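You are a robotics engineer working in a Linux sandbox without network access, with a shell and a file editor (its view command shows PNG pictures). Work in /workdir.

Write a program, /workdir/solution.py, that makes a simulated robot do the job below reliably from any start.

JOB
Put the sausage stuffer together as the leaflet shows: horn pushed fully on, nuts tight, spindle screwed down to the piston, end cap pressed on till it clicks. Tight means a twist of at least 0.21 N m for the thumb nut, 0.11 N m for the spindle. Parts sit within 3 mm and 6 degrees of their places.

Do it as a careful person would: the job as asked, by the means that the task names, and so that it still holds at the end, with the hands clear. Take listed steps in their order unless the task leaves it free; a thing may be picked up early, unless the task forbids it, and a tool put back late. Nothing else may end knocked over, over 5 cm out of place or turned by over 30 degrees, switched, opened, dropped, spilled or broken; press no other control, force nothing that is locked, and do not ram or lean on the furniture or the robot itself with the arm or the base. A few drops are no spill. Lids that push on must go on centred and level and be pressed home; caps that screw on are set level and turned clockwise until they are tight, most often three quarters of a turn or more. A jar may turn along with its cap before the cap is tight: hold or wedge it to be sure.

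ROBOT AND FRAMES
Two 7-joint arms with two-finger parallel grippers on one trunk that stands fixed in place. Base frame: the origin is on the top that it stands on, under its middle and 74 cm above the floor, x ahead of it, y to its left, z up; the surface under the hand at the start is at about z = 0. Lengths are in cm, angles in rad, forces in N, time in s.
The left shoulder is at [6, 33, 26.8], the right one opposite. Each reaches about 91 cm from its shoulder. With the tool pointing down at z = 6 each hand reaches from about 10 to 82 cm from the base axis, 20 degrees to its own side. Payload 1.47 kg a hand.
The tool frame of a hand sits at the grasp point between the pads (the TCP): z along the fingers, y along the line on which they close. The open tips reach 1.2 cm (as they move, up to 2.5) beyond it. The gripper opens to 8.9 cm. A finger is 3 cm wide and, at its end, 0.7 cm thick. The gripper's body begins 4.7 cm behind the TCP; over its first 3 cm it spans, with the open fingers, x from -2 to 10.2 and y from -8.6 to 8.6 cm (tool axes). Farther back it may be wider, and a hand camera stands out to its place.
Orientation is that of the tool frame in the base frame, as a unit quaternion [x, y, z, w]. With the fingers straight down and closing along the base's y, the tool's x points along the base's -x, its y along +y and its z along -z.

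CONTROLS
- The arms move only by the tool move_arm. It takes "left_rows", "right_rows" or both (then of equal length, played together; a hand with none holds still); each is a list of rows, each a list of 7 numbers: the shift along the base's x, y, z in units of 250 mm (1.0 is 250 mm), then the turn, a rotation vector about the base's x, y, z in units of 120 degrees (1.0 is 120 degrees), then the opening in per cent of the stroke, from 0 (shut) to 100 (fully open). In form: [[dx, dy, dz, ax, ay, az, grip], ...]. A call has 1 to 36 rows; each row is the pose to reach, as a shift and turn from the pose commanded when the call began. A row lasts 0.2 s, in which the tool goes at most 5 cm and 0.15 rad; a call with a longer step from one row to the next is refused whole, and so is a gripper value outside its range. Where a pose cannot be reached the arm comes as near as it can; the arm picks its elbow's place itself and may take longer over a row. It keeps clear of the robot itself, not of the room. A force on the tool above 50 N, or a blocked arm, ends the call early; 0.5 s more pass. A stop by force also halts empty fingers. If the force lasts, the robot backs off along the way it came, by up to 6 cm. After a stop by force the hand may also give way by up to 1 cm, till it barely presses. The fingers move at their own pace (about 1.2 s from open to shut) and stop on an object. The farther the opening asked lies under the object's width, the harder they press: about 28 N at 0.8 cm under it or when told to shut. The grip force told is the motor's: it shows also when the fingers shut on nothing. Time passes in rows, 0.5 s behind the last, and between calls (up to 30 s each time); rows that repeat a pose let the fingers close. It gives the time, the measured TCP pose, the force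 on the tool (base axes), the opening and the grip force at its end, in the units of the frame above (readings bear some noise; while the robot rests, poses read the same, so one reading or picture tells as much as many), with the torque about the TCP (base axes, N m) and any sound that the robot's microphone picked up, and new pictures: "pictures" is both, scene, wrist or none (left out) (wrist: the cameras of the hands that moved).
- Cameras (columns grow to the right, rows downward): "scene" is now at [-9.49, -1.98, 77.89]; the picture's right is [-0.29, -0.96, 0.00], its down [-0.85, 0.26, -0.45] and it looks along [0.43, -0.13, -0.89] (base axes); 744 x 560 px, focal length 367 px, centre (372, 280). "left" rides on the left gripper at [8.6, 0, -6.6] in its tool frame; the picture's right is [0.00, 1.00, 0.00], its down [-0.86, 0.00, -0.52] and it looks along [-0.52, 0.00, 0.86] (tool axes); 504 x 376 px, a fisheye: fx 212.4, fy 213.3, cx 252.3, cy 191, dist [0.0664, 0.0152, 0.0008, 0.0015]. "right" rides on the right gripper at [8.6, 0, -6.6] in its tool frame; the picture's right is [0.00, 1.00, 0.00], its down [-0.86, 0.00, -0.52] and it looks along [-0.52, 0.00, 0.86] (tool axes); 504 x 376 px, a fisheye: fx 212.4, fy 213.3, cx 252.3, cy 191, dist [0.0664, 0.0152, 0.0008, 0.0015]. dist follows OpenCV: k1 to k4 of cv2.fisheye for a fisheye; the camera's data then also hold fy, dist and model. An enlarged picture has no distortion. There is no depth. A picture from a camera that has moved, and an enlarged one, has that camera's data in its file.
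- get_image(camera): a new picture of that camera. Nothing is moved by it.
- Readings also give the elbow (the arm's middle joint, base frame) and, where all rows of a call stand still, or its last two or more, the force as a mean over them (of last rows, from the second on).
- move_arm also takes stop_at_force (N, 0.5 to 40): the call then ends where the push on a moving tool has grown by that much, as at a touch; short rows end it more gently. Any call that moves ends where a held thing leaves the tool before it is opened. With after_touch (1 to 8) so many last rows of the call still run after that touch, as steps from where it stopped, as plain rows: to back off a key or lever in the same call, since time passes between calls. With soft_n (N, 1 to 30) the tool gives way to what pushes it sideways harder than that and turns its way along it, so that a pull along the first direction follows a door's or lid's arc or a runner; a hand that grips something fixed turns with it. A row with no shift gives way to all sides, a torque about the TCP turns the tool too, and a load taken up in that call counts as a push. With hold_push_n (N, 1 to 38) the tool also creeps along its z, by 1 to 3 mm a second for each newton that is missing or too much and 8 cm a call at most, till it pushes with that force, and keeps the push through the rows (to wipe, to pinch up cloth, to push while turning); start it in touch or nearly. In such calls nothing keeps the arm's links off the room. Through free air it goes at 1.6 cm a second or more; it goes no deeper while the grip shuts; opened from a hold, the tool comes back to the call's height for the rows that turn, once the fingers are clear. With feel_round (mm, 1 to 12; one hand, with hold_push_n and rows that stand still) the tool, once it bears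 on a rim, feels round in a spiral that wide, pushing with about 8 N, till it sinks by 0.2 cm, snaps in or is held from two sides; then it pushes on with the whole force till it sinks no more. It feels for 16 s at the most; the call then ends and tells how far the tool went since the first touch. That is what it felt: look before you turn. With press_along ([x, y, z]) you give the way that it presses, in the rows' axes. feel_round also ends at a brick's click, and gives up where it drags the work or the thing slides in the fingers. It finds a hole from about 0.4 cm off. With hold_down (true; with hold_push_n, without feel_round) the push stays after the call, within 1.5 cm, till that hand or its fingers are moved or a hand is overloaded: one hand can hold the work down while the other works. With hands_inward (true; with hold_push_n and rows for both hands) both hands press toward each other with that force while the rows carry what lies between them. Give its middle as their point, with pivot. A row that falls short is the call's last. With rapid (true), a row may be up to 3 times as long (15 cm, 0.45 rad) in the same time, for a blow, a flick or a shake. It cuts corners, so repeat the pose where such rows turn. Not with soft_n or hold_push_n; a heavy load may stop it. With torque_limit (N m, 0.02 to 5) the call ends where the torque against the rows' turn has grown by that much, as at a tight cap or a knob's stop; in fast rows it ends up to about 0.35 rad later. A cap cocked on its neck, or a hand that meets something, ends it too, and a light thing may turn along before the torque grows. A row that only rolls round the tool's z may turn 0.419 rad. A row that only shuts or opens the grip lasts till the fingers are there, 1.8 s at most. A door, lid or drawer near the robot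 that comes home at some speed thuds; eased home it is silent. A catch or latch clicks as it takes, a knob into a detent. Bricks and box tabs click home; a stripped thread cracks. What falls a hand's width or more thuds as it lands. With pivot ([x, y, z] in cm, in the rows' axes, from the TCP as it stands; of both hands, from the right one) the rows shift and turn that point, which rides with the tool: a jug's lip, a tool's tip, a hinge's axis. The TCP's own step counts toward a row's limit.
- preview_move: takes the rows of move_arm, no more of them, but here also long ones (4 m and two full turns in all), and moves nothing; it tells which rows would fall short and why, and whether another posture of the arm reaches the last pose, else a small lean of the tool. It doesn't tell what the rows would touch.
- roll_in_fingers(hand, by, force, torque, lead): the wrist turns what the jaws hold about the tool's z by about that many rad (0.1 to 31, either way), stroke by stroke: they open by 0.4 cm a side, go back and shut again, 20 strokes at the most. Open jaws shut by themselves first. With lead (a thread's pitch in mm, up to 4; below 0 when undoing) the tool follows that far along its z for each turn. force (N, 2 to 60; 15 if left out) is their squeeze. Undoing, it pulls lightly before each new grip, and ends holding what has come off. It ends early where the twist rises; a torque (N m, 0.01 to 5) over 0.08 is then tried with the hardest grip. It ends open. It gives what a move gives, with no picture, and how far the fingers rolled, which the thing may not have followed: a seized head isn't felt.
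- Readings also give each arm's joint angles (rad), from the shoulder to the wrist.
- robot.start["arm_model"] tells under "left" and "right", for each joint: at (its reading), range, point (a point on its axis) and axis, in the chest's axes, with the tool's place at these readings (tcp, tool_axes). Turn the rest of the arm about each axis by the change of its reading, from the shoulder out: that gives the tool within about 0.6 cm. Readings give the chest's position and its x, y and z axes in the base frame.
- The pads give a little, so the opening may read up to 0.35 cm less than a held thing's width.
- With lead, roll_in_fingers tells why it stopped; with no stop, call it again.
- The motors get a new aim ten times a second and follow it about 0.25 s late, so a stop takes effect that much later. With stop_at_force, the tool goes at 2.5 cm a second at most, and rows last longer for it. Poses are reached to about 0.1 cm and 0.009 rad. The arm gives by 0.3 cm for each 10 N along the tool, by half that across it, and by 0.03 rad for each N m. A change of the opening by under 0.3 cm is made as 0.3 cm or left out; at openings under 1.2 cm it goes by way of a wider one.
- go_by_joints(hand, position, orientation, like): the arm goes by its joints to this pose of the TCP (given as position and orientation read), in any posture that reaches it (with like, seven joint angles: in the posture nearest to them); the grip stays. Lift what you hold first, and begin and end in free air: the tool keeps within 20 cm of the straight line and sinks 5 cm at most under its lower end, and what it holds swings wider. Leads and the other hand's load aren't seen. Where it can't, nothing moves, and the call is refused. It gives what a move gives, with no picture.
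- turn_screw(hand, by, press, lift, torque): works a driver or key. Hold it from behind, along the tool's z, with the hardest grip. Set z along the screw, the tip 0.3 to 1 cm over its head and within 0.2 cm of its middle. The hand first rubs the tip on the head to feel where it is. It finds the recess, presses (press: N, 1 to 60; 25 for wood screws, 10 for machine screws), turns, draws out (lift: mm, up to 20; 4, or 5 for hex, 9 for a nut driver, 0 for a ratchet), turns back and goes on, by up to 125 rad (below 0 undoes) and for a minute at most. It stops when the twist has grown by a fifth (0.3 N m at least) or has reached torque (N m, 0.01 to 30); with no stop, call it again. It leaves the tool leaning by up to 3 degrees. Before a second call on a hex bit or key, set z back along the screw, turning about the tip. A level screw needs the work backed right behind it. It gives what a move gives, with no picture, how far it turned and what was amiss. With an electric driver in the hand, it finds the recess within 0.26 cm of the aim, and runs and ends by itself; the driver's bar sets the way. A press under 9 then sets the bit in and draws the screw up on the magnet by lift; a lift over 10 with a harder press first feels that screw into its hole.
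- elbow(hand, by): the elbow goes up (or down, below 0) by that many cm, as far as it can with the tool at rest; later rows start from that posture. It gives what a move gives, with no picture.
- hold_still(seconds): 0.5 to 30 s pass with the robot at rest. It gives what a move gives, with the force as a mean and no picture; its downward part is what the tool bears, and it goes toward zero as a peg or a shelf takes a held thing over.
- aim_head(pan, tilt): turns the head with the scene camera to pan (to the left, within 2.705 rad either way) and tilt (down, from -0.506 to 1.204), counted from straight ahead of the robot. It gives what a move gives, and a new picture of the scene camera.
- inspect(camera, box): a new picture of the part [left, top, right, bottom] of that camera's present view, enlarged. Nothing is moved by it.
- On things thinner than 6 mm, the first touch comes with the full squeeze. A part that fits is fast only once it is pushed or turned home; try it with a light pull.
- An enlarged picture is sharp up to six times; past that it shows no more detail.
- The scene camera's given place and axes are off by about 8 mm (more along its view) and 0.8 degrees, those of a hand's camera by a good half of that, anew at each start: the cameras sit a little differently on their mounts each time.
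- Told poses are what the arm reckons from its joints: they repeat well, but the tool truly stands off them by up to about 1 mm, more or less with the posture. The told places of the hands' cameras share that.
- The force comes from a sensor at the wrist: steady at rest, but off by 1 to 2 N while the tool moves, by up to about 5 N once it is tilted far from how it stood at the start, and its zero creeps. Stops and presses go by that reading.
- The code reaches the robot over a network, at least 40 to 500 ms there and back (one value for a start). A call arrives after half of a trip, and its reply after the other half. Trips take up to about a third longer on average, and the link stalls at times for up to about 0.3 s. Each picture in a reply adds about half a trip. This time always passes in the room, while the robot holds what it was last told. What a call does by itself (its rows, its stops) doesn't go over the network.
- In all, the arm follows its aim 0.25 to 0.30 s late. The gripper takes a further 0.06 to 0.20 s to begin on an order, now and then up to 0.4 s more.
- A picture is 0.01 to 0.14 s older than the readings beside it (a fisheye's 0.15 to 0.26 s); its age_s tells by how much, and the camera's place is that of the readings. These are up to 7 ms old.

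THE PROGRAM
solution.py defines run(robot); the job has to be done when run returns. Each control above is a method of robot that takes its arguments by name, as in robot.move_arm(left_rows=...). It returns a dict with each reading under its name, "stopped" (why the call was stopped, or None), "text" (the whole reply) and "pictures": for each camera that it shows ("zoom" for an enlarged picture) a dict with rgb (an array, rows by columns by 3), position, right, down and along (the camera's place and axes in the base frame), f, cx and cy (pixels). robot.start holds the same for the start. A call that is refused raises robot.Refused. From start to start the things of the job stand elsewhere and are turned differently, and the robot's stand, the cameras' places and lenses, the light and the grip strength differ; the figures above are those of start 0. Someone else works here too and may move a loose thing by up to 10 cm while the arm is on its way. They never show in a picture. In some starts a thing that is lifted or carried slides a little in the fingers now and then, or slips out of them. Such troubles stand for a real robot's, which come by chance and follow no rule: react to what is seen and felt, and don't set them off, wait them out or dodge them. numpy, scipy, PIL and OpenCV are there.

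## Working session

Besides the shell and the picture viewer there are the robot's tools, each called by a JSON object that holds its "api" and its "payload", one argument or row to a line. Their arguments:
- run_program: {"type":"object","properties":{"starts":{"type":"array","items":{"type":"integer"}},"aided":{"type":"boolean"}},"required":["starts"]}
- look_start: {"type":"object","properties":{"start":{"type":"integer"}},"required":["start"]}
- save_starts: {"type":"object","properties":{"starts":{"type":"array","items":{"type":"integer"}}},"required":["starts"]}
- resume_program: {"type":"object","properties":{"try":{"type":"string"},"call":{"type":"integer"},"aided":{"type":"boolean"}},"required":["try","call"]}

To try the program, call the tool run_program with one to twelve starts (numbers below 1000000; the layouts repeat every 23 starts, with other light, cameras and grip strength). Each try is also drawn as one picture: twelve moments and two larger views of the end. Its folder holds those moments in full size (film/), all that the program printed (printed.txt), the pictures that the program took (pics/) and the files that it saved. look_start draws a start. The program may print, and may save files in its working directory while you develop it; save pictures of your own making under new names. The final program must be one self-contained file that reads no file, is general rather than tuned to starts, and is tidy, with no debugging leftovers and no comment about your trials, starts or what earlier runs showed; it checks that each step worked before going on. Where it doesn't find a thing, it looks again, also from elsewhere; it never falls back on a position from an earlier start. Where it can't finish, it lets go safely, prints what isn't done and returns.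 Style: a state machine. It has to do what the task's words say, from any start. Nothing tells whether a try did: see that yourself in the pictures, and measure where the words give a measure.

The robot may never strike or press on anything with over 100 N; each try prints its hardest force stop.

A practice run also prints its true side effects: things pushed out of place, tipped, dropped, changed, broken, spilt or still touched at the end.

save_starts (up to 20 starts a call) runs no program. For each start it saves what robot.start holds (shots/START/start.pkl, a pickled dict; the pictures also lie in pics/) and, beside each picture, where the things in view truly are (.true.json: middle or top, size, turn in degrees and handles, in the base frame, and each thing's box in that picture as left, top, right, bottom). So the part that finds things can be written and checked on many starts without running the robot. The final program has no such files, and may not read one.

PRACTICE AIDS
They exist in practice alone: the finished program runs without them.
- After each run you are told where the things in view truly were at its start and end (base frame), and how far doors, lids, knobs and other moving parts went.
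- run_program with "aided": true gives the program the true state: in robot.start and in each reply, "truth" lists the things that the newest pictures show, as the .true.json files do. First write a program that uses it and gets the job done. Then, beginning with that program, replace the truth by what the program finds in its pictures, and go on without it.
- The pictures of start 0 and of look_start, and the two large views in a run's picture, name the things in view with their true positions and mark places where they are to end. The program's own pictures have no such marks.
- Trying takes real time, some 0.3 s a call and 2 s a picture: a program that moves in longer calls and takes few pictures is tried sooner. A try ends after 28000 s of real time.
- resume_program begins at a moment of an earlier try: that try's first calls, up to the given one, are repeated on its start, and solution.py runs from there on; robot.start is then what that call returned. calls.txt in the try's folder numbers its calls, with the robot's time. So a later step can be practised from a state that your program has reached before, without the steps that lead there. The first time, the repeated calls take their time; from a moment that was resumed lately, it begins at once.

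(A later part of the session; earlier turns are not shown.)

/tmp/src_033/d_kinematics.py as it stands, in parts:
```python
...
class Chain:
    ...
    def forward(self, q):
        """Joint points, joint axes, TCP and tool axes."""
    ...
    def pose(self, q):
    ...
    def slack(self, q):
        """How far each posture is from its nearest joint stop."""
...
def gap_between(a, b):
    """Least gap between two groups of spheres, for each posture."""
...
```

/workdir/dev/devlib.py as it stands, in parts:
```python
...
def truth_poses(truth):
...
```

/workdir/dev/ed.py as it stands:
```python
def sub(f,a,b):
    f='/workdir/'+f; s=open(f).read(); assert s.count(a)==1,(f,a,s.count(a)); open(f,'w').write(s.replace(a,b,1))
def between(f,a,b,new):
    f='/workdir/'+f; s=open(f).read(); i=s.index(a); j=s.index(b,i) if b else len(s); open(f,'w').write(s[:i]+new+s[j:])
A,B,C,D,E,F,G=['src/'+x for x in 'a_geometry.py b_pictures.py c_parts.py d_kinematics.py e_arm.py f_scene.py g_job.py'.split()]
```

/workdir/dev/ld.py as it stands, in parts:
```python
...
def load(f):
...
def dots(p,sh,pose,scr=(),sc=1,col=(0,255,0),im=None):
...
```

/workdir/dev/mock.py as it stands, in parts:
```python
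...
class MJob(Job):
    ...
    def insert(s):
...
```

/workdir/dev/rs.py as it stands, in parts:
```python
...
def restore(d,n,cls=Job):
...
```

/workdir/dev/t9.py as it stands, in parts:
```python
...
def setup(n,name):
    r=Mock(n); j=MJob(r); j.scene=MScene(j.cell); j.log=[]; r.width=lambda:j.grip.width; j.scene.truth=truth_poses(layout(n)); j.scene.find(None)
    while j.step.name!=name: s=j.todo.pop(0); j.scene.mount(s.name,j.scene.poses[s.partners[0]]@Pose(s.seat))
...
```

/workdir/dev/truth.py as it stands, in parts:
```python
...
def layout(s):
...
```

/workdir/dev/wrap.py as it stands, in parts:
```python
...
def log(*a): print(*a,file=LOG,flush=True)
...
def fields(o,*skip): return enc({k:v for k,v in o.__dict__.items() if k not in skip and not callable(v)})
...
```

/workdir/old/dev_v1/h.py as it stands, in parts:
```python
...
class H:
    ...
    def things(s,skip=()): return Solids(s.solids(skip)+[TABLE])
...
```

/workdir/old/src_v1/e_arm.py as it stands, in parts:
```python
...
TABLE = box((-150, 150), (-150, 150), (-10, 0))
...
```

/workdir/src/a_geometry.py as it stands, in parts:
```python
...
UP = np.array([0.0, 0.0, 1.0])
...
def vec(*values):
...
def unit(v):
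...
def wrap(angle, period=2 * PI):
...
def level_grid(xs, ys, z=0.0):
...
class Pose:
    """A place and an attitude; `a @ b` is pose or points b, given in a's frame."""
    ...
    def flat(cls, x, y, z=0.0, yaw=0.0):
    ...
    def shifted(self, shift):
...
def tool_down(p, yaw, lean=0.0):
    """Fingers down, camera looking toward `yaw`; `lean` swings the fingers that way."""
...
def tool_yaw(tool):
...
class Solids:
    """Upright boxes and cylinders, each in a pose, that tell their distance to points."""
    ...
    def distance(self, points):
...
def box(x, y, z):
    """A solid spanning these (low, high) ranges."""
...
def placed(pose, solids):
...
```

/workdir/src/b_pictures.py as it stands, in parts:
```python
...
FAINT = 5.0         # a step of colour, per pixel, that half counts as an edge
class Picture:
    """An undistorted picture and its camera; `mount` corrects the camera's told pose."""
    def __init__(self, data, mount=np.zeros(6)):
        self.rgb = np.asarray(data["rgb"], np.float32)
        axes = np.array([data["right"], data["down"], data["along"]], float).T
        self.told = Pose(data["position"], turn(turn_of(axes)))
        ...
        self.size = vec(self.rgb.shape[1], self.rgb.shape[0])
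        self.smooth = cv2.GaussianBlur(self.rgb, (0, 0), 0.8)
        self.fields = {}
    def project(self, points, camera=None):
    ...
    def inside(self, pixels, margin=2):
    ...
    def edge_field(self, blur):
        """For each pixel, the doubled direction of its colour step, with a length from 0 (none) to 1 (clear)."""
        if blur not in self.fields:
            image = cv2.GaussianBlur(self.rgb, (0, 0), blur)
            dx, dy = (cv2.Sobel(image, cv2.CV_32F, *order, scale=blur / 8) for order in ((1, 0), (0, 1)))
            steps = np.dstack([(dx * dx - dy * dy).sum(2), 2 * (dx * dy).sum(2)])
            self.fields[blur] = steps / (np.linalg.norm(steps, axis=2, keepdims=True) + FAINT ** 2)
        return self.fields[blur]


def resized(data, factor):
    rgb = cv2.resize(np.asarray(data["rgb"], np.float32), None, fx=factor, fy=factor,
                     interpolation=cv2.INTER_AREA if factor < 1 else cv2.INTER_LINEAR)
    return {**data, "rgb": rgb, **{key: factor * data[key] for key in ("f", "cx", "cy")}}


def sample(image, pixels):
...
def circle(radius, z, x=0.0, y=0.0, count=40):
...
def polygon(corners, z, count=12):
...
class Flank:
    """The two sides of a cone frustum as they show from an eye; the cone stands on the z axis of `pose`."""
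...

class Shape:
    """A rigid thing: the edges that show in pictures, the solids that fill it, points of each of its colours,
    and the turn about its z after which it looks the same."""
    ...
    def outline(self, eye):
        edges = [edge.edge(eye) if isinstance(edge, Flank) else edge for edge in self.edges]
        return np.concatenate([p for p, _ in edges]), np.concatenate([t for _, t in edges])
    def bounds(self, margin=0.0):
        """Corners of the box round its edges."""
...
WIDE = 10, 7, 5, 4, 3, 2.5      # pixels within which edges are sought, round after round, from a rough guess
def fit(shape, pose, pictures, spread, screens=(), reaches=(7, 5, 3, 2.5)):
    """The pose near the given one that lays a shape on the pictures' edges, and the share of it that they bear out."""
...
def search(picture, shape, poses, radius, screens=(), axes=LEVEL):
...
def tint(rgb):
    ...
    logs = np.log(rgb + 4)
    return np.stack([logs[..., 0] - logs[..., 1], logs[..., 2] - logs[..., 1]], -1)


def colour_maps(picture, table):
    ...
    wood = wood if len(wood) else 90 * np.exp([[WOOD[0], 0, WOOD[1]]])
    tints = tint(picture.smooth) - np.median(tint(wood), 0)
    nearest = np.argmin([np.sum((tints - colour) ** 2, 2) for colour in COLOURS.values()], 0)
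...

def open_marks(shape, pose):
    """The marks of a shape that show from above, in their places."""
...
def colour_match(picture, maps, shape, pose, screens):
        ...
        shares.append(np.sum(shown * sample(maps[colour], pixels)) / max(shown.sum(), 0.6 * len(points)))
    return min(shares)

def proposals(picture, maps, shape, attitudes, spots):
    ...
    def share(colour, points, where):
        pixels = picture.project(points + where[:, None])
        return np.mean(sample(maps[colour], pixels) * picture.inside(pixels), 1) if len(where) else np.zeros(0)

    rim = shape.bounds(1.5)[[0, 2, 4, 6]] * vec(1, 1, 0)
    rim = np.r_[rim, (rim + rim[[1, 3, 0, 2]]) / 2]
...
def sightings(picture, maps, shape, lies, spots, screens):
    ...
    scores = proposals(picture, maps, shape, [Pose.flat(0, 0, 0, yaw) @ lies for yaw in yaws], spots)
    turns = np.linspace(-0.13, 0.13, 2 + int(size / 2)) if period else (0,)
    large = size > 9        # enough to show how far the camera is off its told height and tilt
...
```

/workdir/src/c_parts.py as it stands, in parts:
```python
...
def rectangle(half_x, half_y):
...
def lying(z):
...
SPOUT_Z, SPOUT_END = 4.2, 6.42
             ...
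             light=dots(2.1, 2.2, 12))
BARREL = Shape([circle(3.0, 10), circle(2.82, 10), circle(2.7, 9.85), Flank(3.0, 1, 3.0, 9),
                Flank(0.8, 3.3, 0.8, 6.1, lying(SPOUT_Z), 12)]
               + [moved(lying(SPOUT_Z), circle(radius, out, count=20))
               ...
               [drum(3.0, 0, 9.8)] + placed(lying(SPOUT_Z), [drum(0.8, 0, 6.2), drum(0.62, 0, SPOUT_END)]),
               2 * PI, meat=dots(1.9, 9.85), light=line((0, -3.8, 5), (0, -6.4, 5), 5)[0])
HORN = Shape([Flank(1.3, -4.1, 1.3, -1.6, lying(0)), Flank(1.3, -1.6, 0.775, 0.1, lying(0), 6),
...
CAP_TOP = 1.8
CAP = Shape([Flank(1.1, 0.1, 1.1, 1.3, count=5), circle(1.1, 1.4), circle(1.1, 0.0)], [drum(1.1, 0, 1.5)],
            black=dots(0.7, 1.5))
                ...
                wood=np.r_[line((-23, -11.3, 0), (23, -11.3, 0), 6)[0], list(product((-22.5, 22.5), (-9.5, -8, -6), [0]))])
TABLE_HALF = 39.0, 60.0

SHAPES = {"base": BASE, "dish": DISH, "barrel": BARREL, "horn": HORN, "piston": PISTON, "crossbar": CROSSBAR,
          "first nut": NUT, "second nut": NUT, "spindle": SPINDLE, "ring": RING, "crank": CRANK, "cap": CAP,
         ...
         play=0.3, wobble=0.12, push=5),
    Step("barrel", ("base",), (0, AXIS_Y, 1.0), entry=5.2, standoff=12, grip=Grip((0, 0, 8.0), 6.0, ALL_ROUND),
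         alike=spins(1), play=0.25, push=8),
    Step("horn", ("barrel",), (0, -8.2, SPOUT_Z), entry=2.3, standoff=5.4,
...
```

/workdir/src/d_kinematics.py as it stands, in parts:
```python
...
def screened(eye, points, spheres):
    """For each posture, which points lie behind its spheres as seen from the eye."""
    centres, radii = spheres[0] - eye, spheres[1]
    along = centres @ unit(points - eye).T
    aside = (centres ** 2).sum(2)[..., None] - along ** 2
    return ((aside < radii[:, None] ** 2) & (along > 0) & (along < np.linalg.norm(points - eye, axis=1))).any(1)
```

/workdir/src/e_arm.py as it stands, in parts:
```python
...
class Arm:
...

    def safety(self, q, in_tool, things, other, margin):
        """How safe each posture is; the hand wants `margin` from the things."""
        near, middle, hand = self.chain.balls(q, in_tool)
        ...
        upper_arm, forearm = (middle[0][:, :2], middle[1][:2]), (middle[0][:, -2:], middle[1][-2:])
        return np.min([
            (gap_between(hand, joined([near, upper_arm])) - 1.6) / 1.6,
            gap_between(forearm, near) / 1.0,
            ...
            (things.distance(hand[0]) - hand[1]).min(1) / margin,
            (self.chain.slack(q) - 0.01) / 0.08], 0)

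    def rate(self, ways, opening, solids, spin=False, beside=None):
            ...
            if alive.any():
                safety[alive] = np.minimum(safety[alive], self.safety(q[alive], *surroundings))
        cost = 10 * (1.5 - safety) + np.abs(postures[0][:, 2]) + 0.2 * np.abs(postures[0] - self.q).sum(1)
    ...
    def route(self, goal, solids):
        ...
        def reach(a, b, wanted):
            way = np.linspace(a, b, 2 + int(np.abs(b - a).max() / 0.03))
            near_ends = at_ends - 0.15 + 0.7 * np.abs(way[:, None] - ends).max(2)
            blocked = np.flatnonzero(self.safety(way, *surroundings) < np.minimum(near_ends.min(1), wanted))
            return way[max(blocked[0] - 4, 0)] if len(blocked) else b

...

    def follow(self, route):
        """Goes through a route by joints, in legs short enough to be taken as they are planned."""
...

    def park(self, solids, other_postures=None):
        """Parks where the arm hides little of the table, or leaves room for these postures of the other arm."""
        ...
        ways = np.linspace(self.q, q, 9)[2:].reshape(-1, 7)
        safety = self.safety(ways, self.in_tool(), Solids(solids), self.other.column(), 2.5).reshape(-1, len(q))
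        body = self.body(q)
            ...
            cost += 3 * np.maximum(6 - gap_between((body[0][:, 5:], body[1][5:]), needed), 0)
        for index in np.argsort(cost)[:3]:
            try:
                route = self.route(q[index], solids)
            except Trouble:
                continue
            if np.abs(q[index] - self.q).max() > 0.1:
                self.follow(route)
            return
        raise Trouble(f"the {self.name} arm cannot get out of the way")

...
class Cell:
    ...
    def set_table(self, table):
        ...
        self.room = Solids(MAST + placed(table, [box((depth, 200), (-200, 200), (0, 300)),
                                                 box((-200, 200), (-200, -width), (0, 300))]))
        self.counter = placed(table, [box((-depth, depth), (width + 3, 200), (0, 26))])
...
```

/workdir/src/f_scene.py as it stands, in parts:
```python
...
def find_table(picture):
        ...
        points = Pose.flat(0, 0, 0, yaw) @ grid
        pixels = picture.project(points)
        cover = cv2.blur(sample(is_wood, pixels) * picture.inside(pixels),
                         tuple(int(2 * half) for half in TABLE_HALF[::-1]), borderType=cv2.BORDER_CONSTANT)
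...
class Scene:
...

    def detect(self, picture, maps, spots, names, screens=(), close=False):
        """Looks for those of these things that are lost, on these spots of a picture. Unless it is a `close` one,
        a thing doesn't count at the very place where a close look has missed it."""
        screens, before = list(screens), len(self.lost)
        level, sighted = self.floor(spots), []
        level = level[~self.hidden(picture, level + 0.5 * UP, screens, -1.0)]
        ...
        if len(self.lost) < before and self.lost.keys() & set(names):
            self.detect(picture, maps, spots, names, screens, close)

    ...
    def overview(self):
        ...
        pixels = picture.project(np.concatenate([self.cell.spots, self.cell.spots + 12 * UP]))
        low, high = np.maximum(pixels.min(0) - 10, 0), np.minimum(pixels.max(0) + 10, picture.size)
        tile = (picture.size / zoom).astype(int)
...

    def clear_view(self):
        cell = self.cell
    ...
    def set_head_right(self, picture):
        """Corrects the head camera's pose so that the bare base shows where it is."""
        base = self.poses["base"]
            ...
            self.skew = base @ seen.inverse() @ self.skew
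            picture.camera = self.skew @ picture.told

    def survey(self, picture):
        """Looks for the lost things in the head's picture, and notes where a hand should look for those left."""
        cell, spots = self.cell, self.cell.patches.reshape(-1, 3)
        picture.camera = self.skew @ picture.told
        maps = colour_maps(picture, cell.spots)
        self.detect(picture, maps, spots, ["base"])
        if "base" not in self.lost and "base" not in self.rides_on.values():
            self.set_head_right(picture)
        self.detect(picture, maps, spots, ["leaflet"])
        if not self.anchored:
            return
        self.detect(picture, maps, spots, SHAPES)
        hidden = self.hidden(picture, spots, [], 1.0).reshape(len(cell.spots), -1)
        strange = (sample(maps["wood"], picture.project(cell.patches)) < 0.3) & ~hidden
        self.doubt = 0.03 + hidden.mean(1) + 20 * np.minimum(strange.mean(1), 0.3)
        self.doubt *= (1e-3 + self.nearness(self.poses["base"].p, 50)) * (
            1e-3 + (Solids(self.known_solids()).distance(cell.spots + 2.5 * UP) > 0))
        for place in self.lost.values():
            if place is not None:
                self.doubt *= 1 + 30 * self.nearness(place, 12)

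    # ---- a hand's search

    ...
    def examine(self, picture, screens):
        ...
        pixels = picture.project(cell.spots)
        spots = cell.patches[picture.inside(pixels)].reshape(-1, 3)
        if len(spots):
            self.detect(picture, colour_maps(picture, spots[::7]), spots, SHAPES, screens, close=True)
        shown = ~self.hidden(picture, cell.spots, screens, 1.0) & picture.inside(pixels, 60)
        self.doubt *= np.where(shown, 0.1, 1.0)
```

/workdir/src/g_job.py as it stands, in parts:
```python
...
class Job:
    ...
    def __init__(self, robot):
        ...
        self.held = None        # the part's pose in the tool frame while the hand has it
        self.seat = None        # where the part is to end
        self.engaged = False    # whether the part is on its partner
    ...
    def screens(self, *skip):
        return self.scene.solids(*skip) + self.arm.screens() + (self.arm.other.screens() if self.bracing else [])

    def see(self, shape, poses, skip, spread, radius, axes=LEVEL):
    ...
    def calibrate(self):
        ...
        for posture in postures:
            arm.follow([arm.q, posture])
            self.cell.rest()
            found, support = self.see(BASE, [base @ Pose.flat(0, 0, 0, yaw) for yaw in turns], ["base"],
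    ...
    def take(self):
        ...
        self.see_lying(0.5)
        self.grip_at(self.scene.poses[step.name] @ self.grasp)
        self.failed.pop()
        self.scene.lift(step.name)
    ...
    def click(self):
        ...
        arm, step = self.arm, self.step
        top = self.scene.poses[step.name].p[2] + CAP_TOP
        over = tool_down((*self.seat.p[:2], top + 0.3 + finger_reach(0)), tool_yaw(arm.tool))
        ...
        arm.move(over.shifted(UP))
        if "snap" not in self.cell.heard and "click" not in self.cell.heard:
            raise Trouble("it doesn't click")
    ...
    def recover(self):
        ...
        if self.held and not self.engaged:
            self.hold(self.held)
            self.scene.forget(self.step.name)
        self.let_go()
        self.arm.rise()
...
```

View /workdir/pics/s.png

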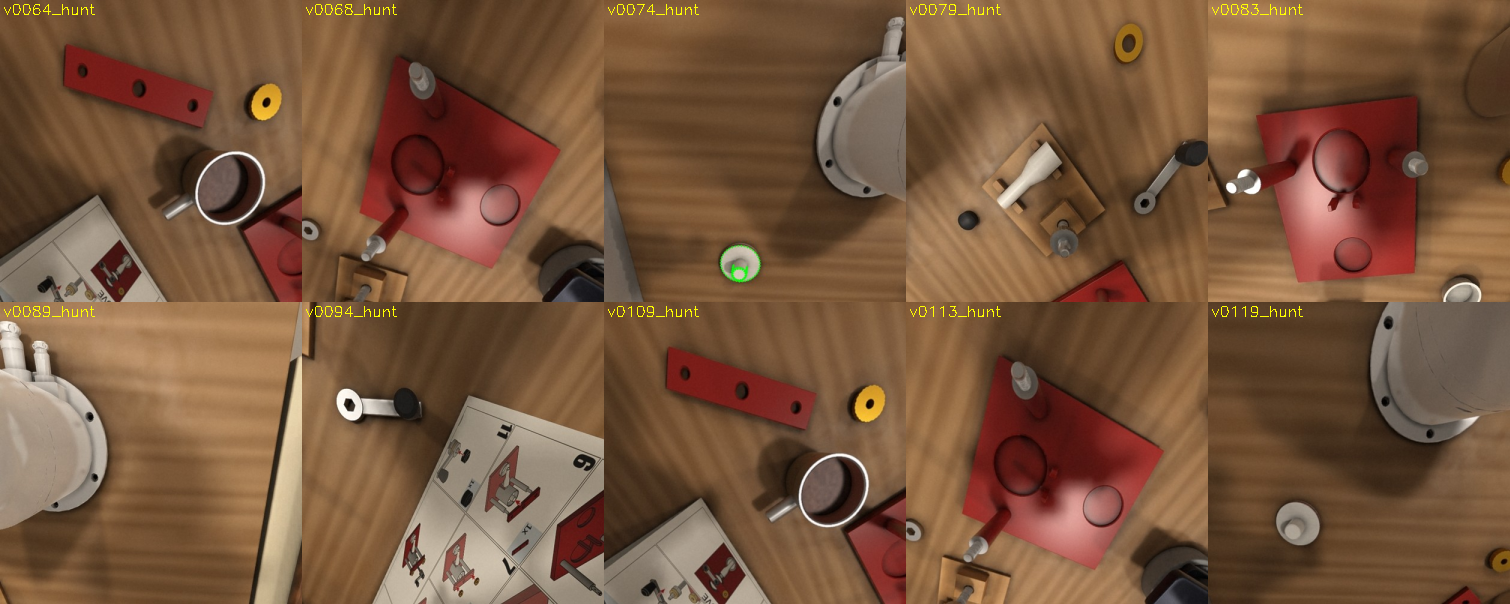

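```bash
cd /workdir; export OMP_NUM_THREADS=1; cp -r src /tmp/src_034; python - <<'EOF'
exec(open('dev/ed.py').read())
# ---- A memory
sub(B,'''        self.rgb = np.asarray(data["rgb"], np.float32)
        axes''','''        self.rgb = np.asarray(data["rgb"], np.uint8)
        axes''')
sub(B,"self.smooth = cv2.GaussianBlur(self.rgb, (0, 0), 0.8)","self.smooth = cv2.GaussianBlur(self.rgb.astype(np.float32), (0, 0), 0.8)")
between(B,"        if blur not in self.fields:","def resized",'''        if blur not in self.fields:
            steps = np.zeros(self.rgb.shape[:2] + (2,), np.float32)
            for channel in cv2.split(self.rgb):
                image = cv2.GaussianBlur(channel.astype(np.float32), (0, 0), blur)
                dx, dy = (cv2.Sobel(image, cv2.CV_32F, *order, scale=blur / 8) for order in ((1, 0), (0, 1)))
                steps[..., 0] += dx * dx - dy * dy
                steps[..., 1] += 2 * dx * dy
            steps /= np.hypot(steps[..., :1], steps[..., 1:]) + FAINT ** 2
            self.fields = {blur: steps}
        return self.fields[blur]


''')
sub(B,'''cv2.resize(np.asarray(data["rgb"], np.float32), None''','''cv2.resize(np.asarray(data["rgb"], np.uint8), None''')
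between(B,"    tints = tint(picture.smooth) - np.median","def open_marks",'''    centres = (np.median(tint(wood), 0) + list(COLOURS.values())).astype(np.float32)
    nearest = np.concatenate([np.argmin(np.sum((tint(strip)[:, :, None] - centres) ** 2, 3), 2).astype(np.uint8)
                              for strip in np.array_split(picture.smooth, 20)])
    maps = {colour: nearest == index for index, colour in enumerate(COLOURS)}
    dark = picture.smooth[..., 1] < 0.74 * np.median(wood[:, 1])
    maps["black"], maps["light"] = maps["light"] & dark, maps["light"] & ~dark
    blur = 0.15 * picture.scale(table.mean(0))
    return {colour: cv2.GaussianBlur(shown * np.uint8(255), (0, 0), blur) for colour, shown in maps.items()}


def coloured(picture, maps, colour, points):
    """How much of a colour shows at each of these points, from 0 to 1."""
    pixels = picture.project(points)
    return sample(maps[colour], pixels) * picture.inside(pixels) / 255


''')
between(B,"        pixels = picture.project(points)\n        shown = picture.inside(pixels) & ~hidden","    return min(shares)",'''        shown = picture.inside(picture.project(points))
        shown &= ~hidden(points, picture.camera.p, placed(pose, shape.solids) + screens)
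        shares.append(np.sum(shown * coloured(picture, maps, colour, points)) / max(shown.sum(), 0.6 * len(points)))
''')
between(B,"        pixels = picture.project(points + where[:, None])","    rim = shape.bounds",'''        return coloured(picture, maps, colour, points + where[:, None]).mean(1) if len(where) else np.zeros(0)

''')
sub(F,'''(sample(maps["wood"], picture.project(cell.patches)) < 0.3)''','''(coloured(picture, maps, "wood", cell.patches) < 0.3)''')
between(D,"    centres, radii = spheres[0] - eye",None,'''    centres, radii = spheres[0] - eye, spheres[1]
    rays, lengths = unit(points - eye), np.linalg.norm(points - eye, axis=1)
    behind = np.zeros((len(centres), len(points)), bool)
    for centre, radius in zip(centres.transpose(1, 0, 2), radii):
        along = centre @ rays.T
        behind |= ((centre ** 2).sum(1)[:, None] - along ** 2 < radius ** 2) & (along > 0) & (along < lengths)
    return behind
''')
between(F,"        low, high = np.maximum(pixels.min(0) - 10","    def clear_view",'''        low, high = np.maximum(pixels.min(0) - 10, 0).astype(int), np.minimum(pixels.max(0) + 10, picture.size).astype(int)
        tile = (picture.size / zoom).astype(int)
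        rgb = cv2.resize(picture.rgb[low[1]:high[1], low[0]:high[0]], None, fx=zoom, fy=zoom)
        centre = (picture.centre + 0.5 - low) * zoom
        for corner in product(*(np.linspace(a, max(a, b - side), int(np.ceil((b - a) / (side - 4))))
                                for a, b, side in zip(low, high, tile))):
            corner = np.minimum(corner, picture.size - tile).astype(int)
            part = Picture(self.cell.zoom("scene", corner, corner + tile))
            scale = zoom * picture.f / part.f
            cv2.warpAffine(part.rgb, np.c_[scale * np.eye(2), centre - 0.5 - scale * part.centre], rgb.shape[1::-1], rgb,
                           borderMode=cv2.BORDER_TRANSPARENT)
        return Picture({**whole, "rgb": rgb, "f": zoom * whole["f"], "cx": centre[0], "cy": centre[1]})

''')
# ---- B cap
sub(B,'''class Shape:
''','''class Brow:
    """The far half of a level circle: the outline of a dome."""

    def __init__(self, radius, z):
        self.points, self.tangents = circle(radius, z)

    def edge(self, eye):
        far = np.argsort(self.points[:, :2] @ eye[:2])[:len(self.points) // 2]
        return self.points[far], self.tangents[far]


class Shape:
''')
sub(B,"[edge.edge(eye) if isinstance(edge, Flank) else edge for edge in self.edges]","[edge if isinstance(edge, tuple) else edge.edge(eye) for edge in self.edges]")
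sub(C,"circle(1.1, 1.4), circle(1.1, 0.0)]","Brow(1.1, 1.4), circle(1.1, 0.0)]")
sub(G,'''        return self.scene.solids(*skip) + self.arm.screens() + (self.arm.other.screens() if self.bracing else [])
''','''        screens = self.scene.solids(*skip) + self.arm.screens() + (self.arm.other.screens() if self.bracing else [])
        if self.held and self.step.name not in skip:
            screens += placed(self.arm.tool @ self.held, self.step.shape.solids)
        return screens
''')
between(G,"        top = self.scene.poses[step.name].p[2] + CAP_TOP",'        if "snap" not in','''        over = tool_down(self.seat @ ((step.entry + CAP_TOP + finger_reach(0)) * UP), tool_yaw(arm.tool))
        self.let_go()
        arm.move(over.shifted(UP))
        arm.set_grip(0)
        arm.settle_at(over.shifted(0.3 * UP))
        arm.move(over.shifted(-step.entry * UP), 0.2, stop_at_force=3)
        arm.drive(-UP, step.click, step.entry)
        arm.move(over.shifted(UP))
''')
# ---- C routes
sub(E,'''    def safety(self, q, in_tool, things, other, margin):
        """How safe each posture is; the hand wants `margin` from the things."""''','''    def safety(self, q, in_tool, things, other, margin):
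        """How safe each posture is in each of six respects; the hand wants `margin` from the things."""''')
sub(E,"        return np.min([\n            (gap_between(hand","        return np.stack([\n            (gap_between(hand")
sub(E,"(self.chain.slack(q) - 0.01) / 0.08], 0)","(self.chain.slack(q) - 0.01) / 0.08], 1)")
sub(E,"self.safety(q[alive], *surroundings))","self.safety(q[alive], *surroundings).min(1))")
sub(E,"self.other.column(), 2.5).reshape(-1, len(q))","self.other.column(), 2.5).min(1).reshape(-1, len(q))")
sub(E,'''            near_ends = at_ends - 0.15 + 0.7 * np.abs(way[:, None] - ends).max(2)
            blocked = np.flatnonzero(self.safety(way, *surroundings) < np.minimum(near_ends.min(1), wanted))
''','''            near_ends = at_ends - 0.15 + 0.7 * np.abs(way[:, None] - ends).max(2, keepdims=True)
            blocked = np.flatnonzero(np.any(self.safety(way, *surroundings) < np.minimum(near_ends.min(1), wanted), 1))
''')
between(E,"    def follow(self","    def park(self",'''    def follow(self, route, leg=0.8):
        """Goes through a route by joints, in legs short enough to be taken as they are planned. Tells whether it
        got to the end."""
        for a, b in zip(route, route[1:]):
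            change = np.abs(b - a)
            legs = int(np.ceil(max(change[:6].max(), change[6] / 3) / leg)) if change.max() > 2e-3 else 0
            for q in np.linspace(a, b, legs + 1)[1:]:
                tool = self.chain.pose(q)
                try:
                    reply = self.cell.call("go_by_joints", hand=self.name, position=tool.p.tolist(), like=q.tolist(),
                                           orientation=Rotation.from_matrix(tool.R).as_quat().tolist())
                except Trouble:
                    return False
                if reply["stopped"]:
                    raise Trouble(f"the {self.name} arm was {reply['stopped']}")
                if np.ptp(self.chain.forward(np.array([q, self.q]))[0], axis=0).max() > 5:
                    return False
        return True

    def go(self, goal, solids):
        if not any(self.follow(self.route(goal, solids), leg) for leg in (0.8, 0.5, 0.3)):
            raise Trouble(f"the {self.name} arm doesn't keep to its route")

''')
between(E,"        for index in np.argsort(cost)[:3]:","        raise Trouble(f\"the {self.name} arm cannot get out",'''        for index in np.argsort(cost)[:3]:
            try:
                return np.abs(q[index] - self.q).max() < 0.1 or self.go(q[index], solids)
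            except Trouble as trouble:
                print(trouble)
''')
sub(G,"            arm.follow([arm.q, posture])\n","            arm.go(posture, self.obstacles())\n")
# ---- D table
sub(E,"box((-200, 200), (-200, -width), (0, 300))","box((-200, 200), (-200, -width - 1.5), (0, 300))")
sub(C,"TABLE_HALF = 39.0, 60.0\n","TABLE_HALF = 39.0, 60.0\nTABLE = Shape([polygon(rectangle(*TABLE_HALF), 0, 60)], [])\n")
sub(F,'''            picture.camera = self.skew @ picture.told

    def survey''','''            picture.camera = self.skew @ picture.told
            table = search(picture, TABLE, [self.cell.table @ Pose.flat(0, 0, 0, k / 100) for k in range(-4, 5)], 6.0)[0]
            self.cell.set_table(fit(TABLE, table, [picture], (1, 1, 0, 0, 0, 0.01), reaches=WIDE)[0])

    def survey''')
sub(F,"so that the bare base shows where it is.","so that the bare base shows where it is, and measures the table anew.")
between(F,"    def survey(self","    # ---- a hand's search",'''    def survey(self, picture):
        """Looks for the lost things in the head's picture, and notes where a hand should look for those left."""
        cell = self.cell
        picture.camera = self.skew @ picture.told
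        maps = colour_maps(picture, cell.spots)
        self.detect(picture, maps, cell.patches, ["base"])
        if "base" not in self.lost and "base" not in self.rides_on.values():
            self.set_head_right(picture)
        self.detect(picture, maps, cell.patches, ["leaflet"])
        if self.anchored:
            self.detect(picture, maps, cell.patches, SHAPES)
            hidden = self.hidden(picture, cell.patches.reshape(-1, 3), [], 1.0).reshape(len(cell.spots), -1)
            strange = (coloured(picture, maps, "wood", cell.patches) < 0.3) & ~hidden
            free = Solids(self.known_solids()).distance(cell.spots) > 1.5
            likely = free * self.nearness(self.poses["base"].p, 50)
            likely += sum(30 * self.nearness(place, 12) for place in self.lost.values() if place is not None)
            self.doubt = (1e-6 + likely) * (0.03 + hidden.mean(1) + 20 * np.minimum(strange.mean(1), 0.3))

''')
sub(F,"def detect(self, picture, maps, spots, names","def detect(self, picture, maps, patches, names")
sub(F,"on these spots of a picture","on these patches of the table")
sub(F,"self.floor(spots), []","self.floor(patches.reshape(-1, 3)), []")
sub(F,"self.detect(picture, maps, spots, names, screens, close)","self.detect(picture, maps, patches, names, screens, close)")
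sub(F,'''        spots = cell.patches[picture.inside(pixels)].reshape(-1, 3)
        if len(spots):
            self.detect(picture, colour_maps(picture, spots[::7]), spots, SHAPES, screens, close=True)
''','''        patches = cell.patches[picture.inside(pixels)]
        if len(patches):
            self.detect(picture, colour_maps(picture, patches[:, ::7].reshape(-1, 3)), patches, SHAPES, screens, close=True)
''')
# ---- E slip at lift
sub(G,'''            self.hold(self.held)
            self.scene.forget(self.step.name)
''','''            if np.linalg.norm((self.arm.tool @ self.held).p[:2] - self.source.p[:2]) < 2:
                self.scene.poses[self.step.name] = self.source
            else:
                self.hold(self.held)
                self.scene.forget(self.step.name)
''')
sub(G,"        self.grip_at(self.scene.poses[step.name] @ self.grasp)\n","        self.source = self.scene.poses[step.name]\n        self.grip_at(self.source @ self.grasp)\n")
sub(G,"        self.seat = None        # where","        self.source = None      # where it was taken from\n        self.seat = None        # where")
# ---- F barrel
sub(C,"meat=dots(1.9, 9.85)","meat=dots(1.1, 9.85)")
sub('dev/t9.py',"j.scene.find(None)","j.scene.clear_view(); j.scene.poses=dict(j.scene.truth); j.scene.lost={}")
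EOF
cat > dev/t22.py <<'EOF'
"""t22.py run_start name : candidates of one shape in all hunt/survey pictures of a run that show it"""
exec(open('/workdir/dev/ld.py').read()); sys.path.insert(0,'/workdir/dev'); from truth import layout
import resource
for d in sorted(glob.glob(f'/workdir/runs/{sys.argv[1]}*')):
  T=truth_poses(layout(int(d.split('start')[1])))
  for f in sorted(glob.glob(d+'/h0*.pkl'))[:8]+sorted(glob.glob(d+'/m0*.pkl'))[1:2]:
    s=load(f); p=s['pic']
    for k in sys.argv[2:]:
        sh=SHAPES[k]; P=T[k]
        if not p.inside(p.project(P@sh.bounds()),-20).all(): continue
        spots=level_grid(np.arange(-6,6,.5),np.arange(-6,6,.5)).reshape(-1,3)+P.p*vec(1,1,0); maps=colour_maps(p,P.p+level_grid(np.arange(-20,20,2.),np.arange(-20,20,2.)).reshape(-1,3))
        Q,sup=fit(sh,search(p,sh,[P],1)[0],[p],(.5,.5,0,0,0,.05))
        if sup<.3: continue
        print(f[-22:],k,'true sup %.2f'%sup,{c:coloured(p,maps,c,pts).mean().round(2).item() for c,pts in open_marks(sh,Q).items()},[('e%.1f/%.0f %.2f %.2f'%(np.linalg.norm(R.p-P.p),np.degrees(wrap(R.yaw-P.yaw)),a,colour_match(p,maps,sh,R,[]))) for R,a in sightings(p,maps,sh,Pose(),spots,[]) if a>.45])
print(resource.getrusage(0).ru_maxrss//1000,'MB')
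EOF
python dev/t22.py 034_start barrel 2>&1 | cut -c1-200
```

```text
034_start124/m0059.pkl barrel true sup 0.78 {'meat': 1.0, 'light': 1.0} ['e0.1/0 0.78 1.00']
034_start125/m0061.pkl barrel true sup 0.70 {'meat': 1.0, 'light': 1.0} ['e0.1/0 0.70 1.00', 'e0.1/19 0.55 0.02']
034_start126/h0069.pkl barrel true sup 0.69 {'meat': 1.0, 'light': 1.0} ['e0.1/0 0.69 1.00', 'e0.1/-12 0.54 0.00']
034_start126/m0058.pkl barrel true sup 0.33 {'meat': 0.63, 'light': 1.0} ['e0.1/94 0.53 0.00']
034_start127/m0061.pkl barrel true sup 0.80 {'meat': 1.0, 'light': 1.0} ['e0.2/1 0.79 1.00', 'e0.2/-17 0.55 0.00']
034_start128/m0059.pkl barrel true sup 0.65 {'meat': 1.0, 'light': 0.84} ['e0.1/-0 0.74 1.00', 'e0.1/137 0.51 0.00', 'e0.1/-136 0.71 0.99', 'e0.1/168 0.63 0.95', 'e0.1/-11 0.62 0.00', 'e0.1/-161 0.60 
034_start130/m0058.pkl barrel true sup 0.69 {'meat': 1.0, 'light': 1.0} ['e0.1/1 0.68 1.00', 'e0.1/-10 0.66 0.01']
034_start131/h0064.pkl barrel true sup 0.63 {'meat': 0.27, 'light': 1.0} ['e0.1/-3 0.59 0.25']
034_start131/h0109.pkl barrel true sup 0.59 {'meat': 0.27, 'light': 1.0} ['e0.1/-10 0.50 0.10']
034_start131/m0059.pkl barrel true sup 0.76 {'meat': 1.0, 'light': 0.29} ['e0.2/-38 0.57 0.00', 'e0.2/-7 0.74 0.00']
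034_start132/m0059.pkl barrel true sup 0.69 {'meat': 1.0, 'light': 1.0} ['e0.0/-10 0.57 0.31', 'e0.0/8 0.61 0.18']
034_start134/m0063.pkl barrel true sup 0.80 {'meat': 1.0, 'light': 1.0} ['e0.2/-0 0.79 1.00', 'e0.2/22 0.57 0.00']
034_start135/m0059.pkl barrel true sup 0.76 {'meat': 1.0, 'light': 0.67} ['e0.3/0 0.78 0.99', 'e0.4/17 0.60 0.04']
310 MB
```

```bash
cd /workdir; export OMP_NUM_THREADS=1; python - <<'EOF'
exec(open('dev/ed.py').read())
sub(C,'''BARREL = Shape([circle(3.0, 10), circle(2.82, 10), circle(2.7, 9.85), Flank(3.0, 1, 3.0, 9),
                Flank(0.8, 3.3, 0.8, 6.1, lying(SPOUT_Z), 12)]''','''BARREL = Shape([circle(3.0, 10, count=28), circle(2.82, 10, count=20), circle(2.7, 9.85, count=20),
                Flank(3.0, 1, 3.0, 9, count=5), Flank(0.8, 3.3, 0.8, 6.1, lying(SPOUT_Z), 32)]''')
sub(C,"grip=Grip((0, 0, 8.0), 6.0, ALL_ROUND),\n         alike=spins(1)","grip=Grip((0, 0, 8.0), 6.0, ALL_ROUND[:13]),\n         spare=(Grip((0, 0, 8.0), 6.0, ALL_ROUND[13:], penalty=2),), alike=spins(1)")
sub(B,'''    blur = 0.15 * picture.scale(table.mean(0))
''','''    maps["meat"] |= maps["light"]       # glare pales it
    blur = 0.15 * picture.scale(table.mean(0))
''')
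sub(B,"turns = np.linspace(-0.13, 0.13, 2 + int(size / 2)) if period else (0,)","turns = np.linspace(-0.2, 0.2, 3 + 2 * int(size / 2)) if period else (0,)")
EOF
python dev/t22.py 034_start barrel 2>&1 | cut -c1-200; grep -h -A8 "barrel approach" runs/034*/log.txt | grep see_lying | cut -c1-100 | head -24
```

```text
034_start124/m0059.pkl barrel true sup 0.78 {'meat': 1.0, 'light': 1.0} ['e0.1/0 0.78 1.00']
034_start125/m0061.pkl barrel true sup 0.68 {'meat': 1.0, 'light': 1.0} ['e0.1/0 0.68 1.00', 'e0.1/12 0.48 0.50']
034_start126/h0069.pkl barrel true sup 0.67 {'meat': 1.0, 'light': 1.0} ['e0.1/0 0.67 1.00']
034_start127/m0061.pkl barrel true sup 0.83 {'meat': 1.0, 'light': 1.0} ['e0.2/1 0.83 1.00', 'e0.2/-0 0.70 1.00']
034_start128/m0059.pkl barrel true sup 0.57 {'meat': 1.0, 'light': 0.85} ['e0.1/-0 0.73 1.00', 'e0.1/161 0.49 0.72', 'e0.0/-1 0.67 1.00', 'e0.1/168 0.52 0.96', 'e0.1/-142 0.62 1.00']
034_start130/m0058.pkl barrel true sup 0.63 {'meat': 1.0, 'light': 1.0} ['e0.1/-0 0.63 1.00', 'e0.8/-9 0.47 1.00']
034_start131/h0064.pkl barrel true sup 0.58 {'meat': 0.84, 'light': 1.0} ['e0.1/1 0.65 0.87']
034_start131/h0109.pkl barrel true sup 0.57 {'meat': 0.87, 'light': 1.0} ['e0.1/-3 0.56 0.87']
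034_start131/m0059.pkl barrel true sup 0.75 {'meat': 1.0, 'light': 0.29} ['e0.2/-38 0.60 0.00', 'e0.5/-4 0.51 0.31']
034_start132/m0059.pkl barrel true sup 0.70 {'meat': 1.0, 'light': 1.0} ['e0.0/-6 0.51 0.96', 'e0.0/1 0.70 1.00']
034_start134/m0063.pkl barrel true sup 0.71 {'meat': 1.0, 'light': 1.0} ['e0.2/-1 0.71 1.00']
034_start135/m0059.pkl barrel true sup 0.73 {'meat': 1.0, 'light': 0.66} ['e0.4/-3 0.76 0.89', 'e0.4/16 0.47 0.06']
315 MB
   #90 see_lying sup 0.73 d [-0.11 -0.16  0.  ] [ 0.  0. -0.] at [12.72 -9.13  0.  ] -114.8
   #92 see_lying sup 0.02 d [-0.03 -0.07  0.  ] [0. 0. 2.] at [12.67 -9.07  0.  ] -112.8
   #105 see_lying sup 0.70 d [0.09 0.11 0.  ] [ 0.   0.  -0.4] at [ 19.9  -13.91   0.  ] -113.5
   #107 see_lying sup 0.74 d [0.04 0.01 0.  ] [ 0.  0. -0.] at [ 19.9  -13.95   0.  ] -113.5
   #89 see_lying sup 0.69 d [-0.06 -0.05  0.  ] [0. 0. 1.] at [ 27.77 -16.36   0.  ] 152.4
   #91 see_lying sup 0.72 d [ 0.06 -0.03  0.  ] [ 0.   0.  -0.8] at [ 27.73 -16.3    0.  ] 151.5
   #102 see_lying sup 0.79 d [0.06 0.01 0.  ] [ 0.  0. -4.] at [ 20.75 -30.68   0.  ] -53.9
   #104 see_lying sup 0.73 d [ 0.   -0.02  0.  ] [0.  0.  0.1] at [ 20.74 -30.7    0.  ] -53.8
   #91 see_lying sup 0.84 d [ 0.11 -0.12  0.  ] [ 0.   0.  -0.8] at [ 32.81 -15.48   0.  ] -132.0
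   #93 see_lying sup 0.87 d [ 0.04 -0.04  0.  ] [0. 0. 4.] at [ 32.76 -15.48   0.  ] -127.9
   #116 see_lying sup 0.66 d [0.11 0.1  0.  ] [0.  0.  0.5] at [  7.27 -21.9    0.  ] 154.3
   #118 see_lying sup 0.60 d [-0.05  0.06  0.  ] [0.  0.  0.1] at [  7.29 -21.98   0.  ] 154.4
   #134 see_lying sup 0.70 d [-0.01  0.    0.  ] [ 0.   0.  -0.9] at [34.42 23.42  0.  ] -90.9
   #136 see_lying sup 0.75 d [-0.01  0.01  0.  ] [0.  0.  0.7] at [34.43 23.42  0.  ] -90.2
   #104 see_lying sup 0.76 d [0.1 0.  0. ] [0.  0.  0.5] at [ 12.22 -12.68   0.  ] -172.7
   #106 see_lying sup 0.82 d [-0.03 -0.03  0.  ] [0. 0. 0.] at [ 12.24 -12.65   0.  ] -172.7
   #108 see_lying sup 0.78 d [-0.05  0.08  0.  ] [ 0.   0.  -0.5] at [ 10.66 -14.52   0.  ] -41.7
   #110 see_lying sup 0.81 d [ 0.01 -0.03  0.  ] [0.  0.  0.1] at [ 10.65 -14.55   0.  ] -41.6
   #110 see_lying sup 0.85 d [ 0.05 -0.16  0.  ] [0.  0.  0.7] at [30.16 -3.08  0.  ] -87.7
   #112 see_lying sup 0.85 d [-0.11 -0.06  0.  ] [0. 0. 0.] at [30.09 -2.97  0.  ] -87.7
```

```bash
cd /workdir; export OMP_NUM_THREADS=1; grep -n "approach" runs/034_start135/log.txt | head -3; cat > /tmp/a.py <<'EOF'
exec(open('/workdir/dev/rs.py').read()); np.set_printoptions(precision=2,suppress=True,linewidth=200)
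exec(open('/workdir/dev/t9.py').read().split('\n',2)[2])
n=[int(l.split()[0][1:]) for l in open('/workdir/runs/034_start135/log.txt') if 'dish approach' in l][1]
j=restore('034_start135',n); j.cell.set_table(Pose.flat(32.3,2.2)); P=j.scene.poses['dish']; print(P.p)
for lean in (0,.35,.5,.65,.8,.95,1.1,-.35,-.5,-.65,-.8,-.95):
    G=j.step.grip.grasps([lean]); T=[P@a@g for g in G for a in j.step.alike]
    print(lean,{h:(lambda c:(c.min().round(1).item(),int(np.isfinite(c).sum())))(j.rate_taking(a,j.step.grip,T)[0]) for h,a in j.cell.arms.items()})
EOF
python /tmp/a.py
```

```text
34:#93 t=152 real=249 dish approach right
45:#107 t=176 real=265 dish approach right
49:#109 t=180 real=268 dish approach right
[  3.43 -47.75   0.  ]
0 {'left': (inf, 0), 'right': (inf, 0)}
0.35 {'left': (inf, 0), 'right': (12.0, 3)}
0.5 {'left': (inf, 0), 'right': (5.2, 3)}
0.65 {'left': (inf, 0), 'right': (6.5, 3)}
0.8 {'left': (inf, 0), 'right': (5.4, 3)}
0.95 {'left': (inf, 0), 'right': (inf, 0)}
1.1 {'left': (inf, 0), 'right': (inf, 0)}
-0.35 {'left': (inf, 0), 'right': (13.0, 1)}
-0.5 {'left': (inf, 0), 'right': (10.4, 2)}
-0.65 {'left': (inf, 0), 'right': (7.4, 3)}
-0.8 {'left': (inf, 0), 'right': (6.3, 3)}
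-0.95 {'left': (inf, 0), 'right': (12.3, 3)}
```

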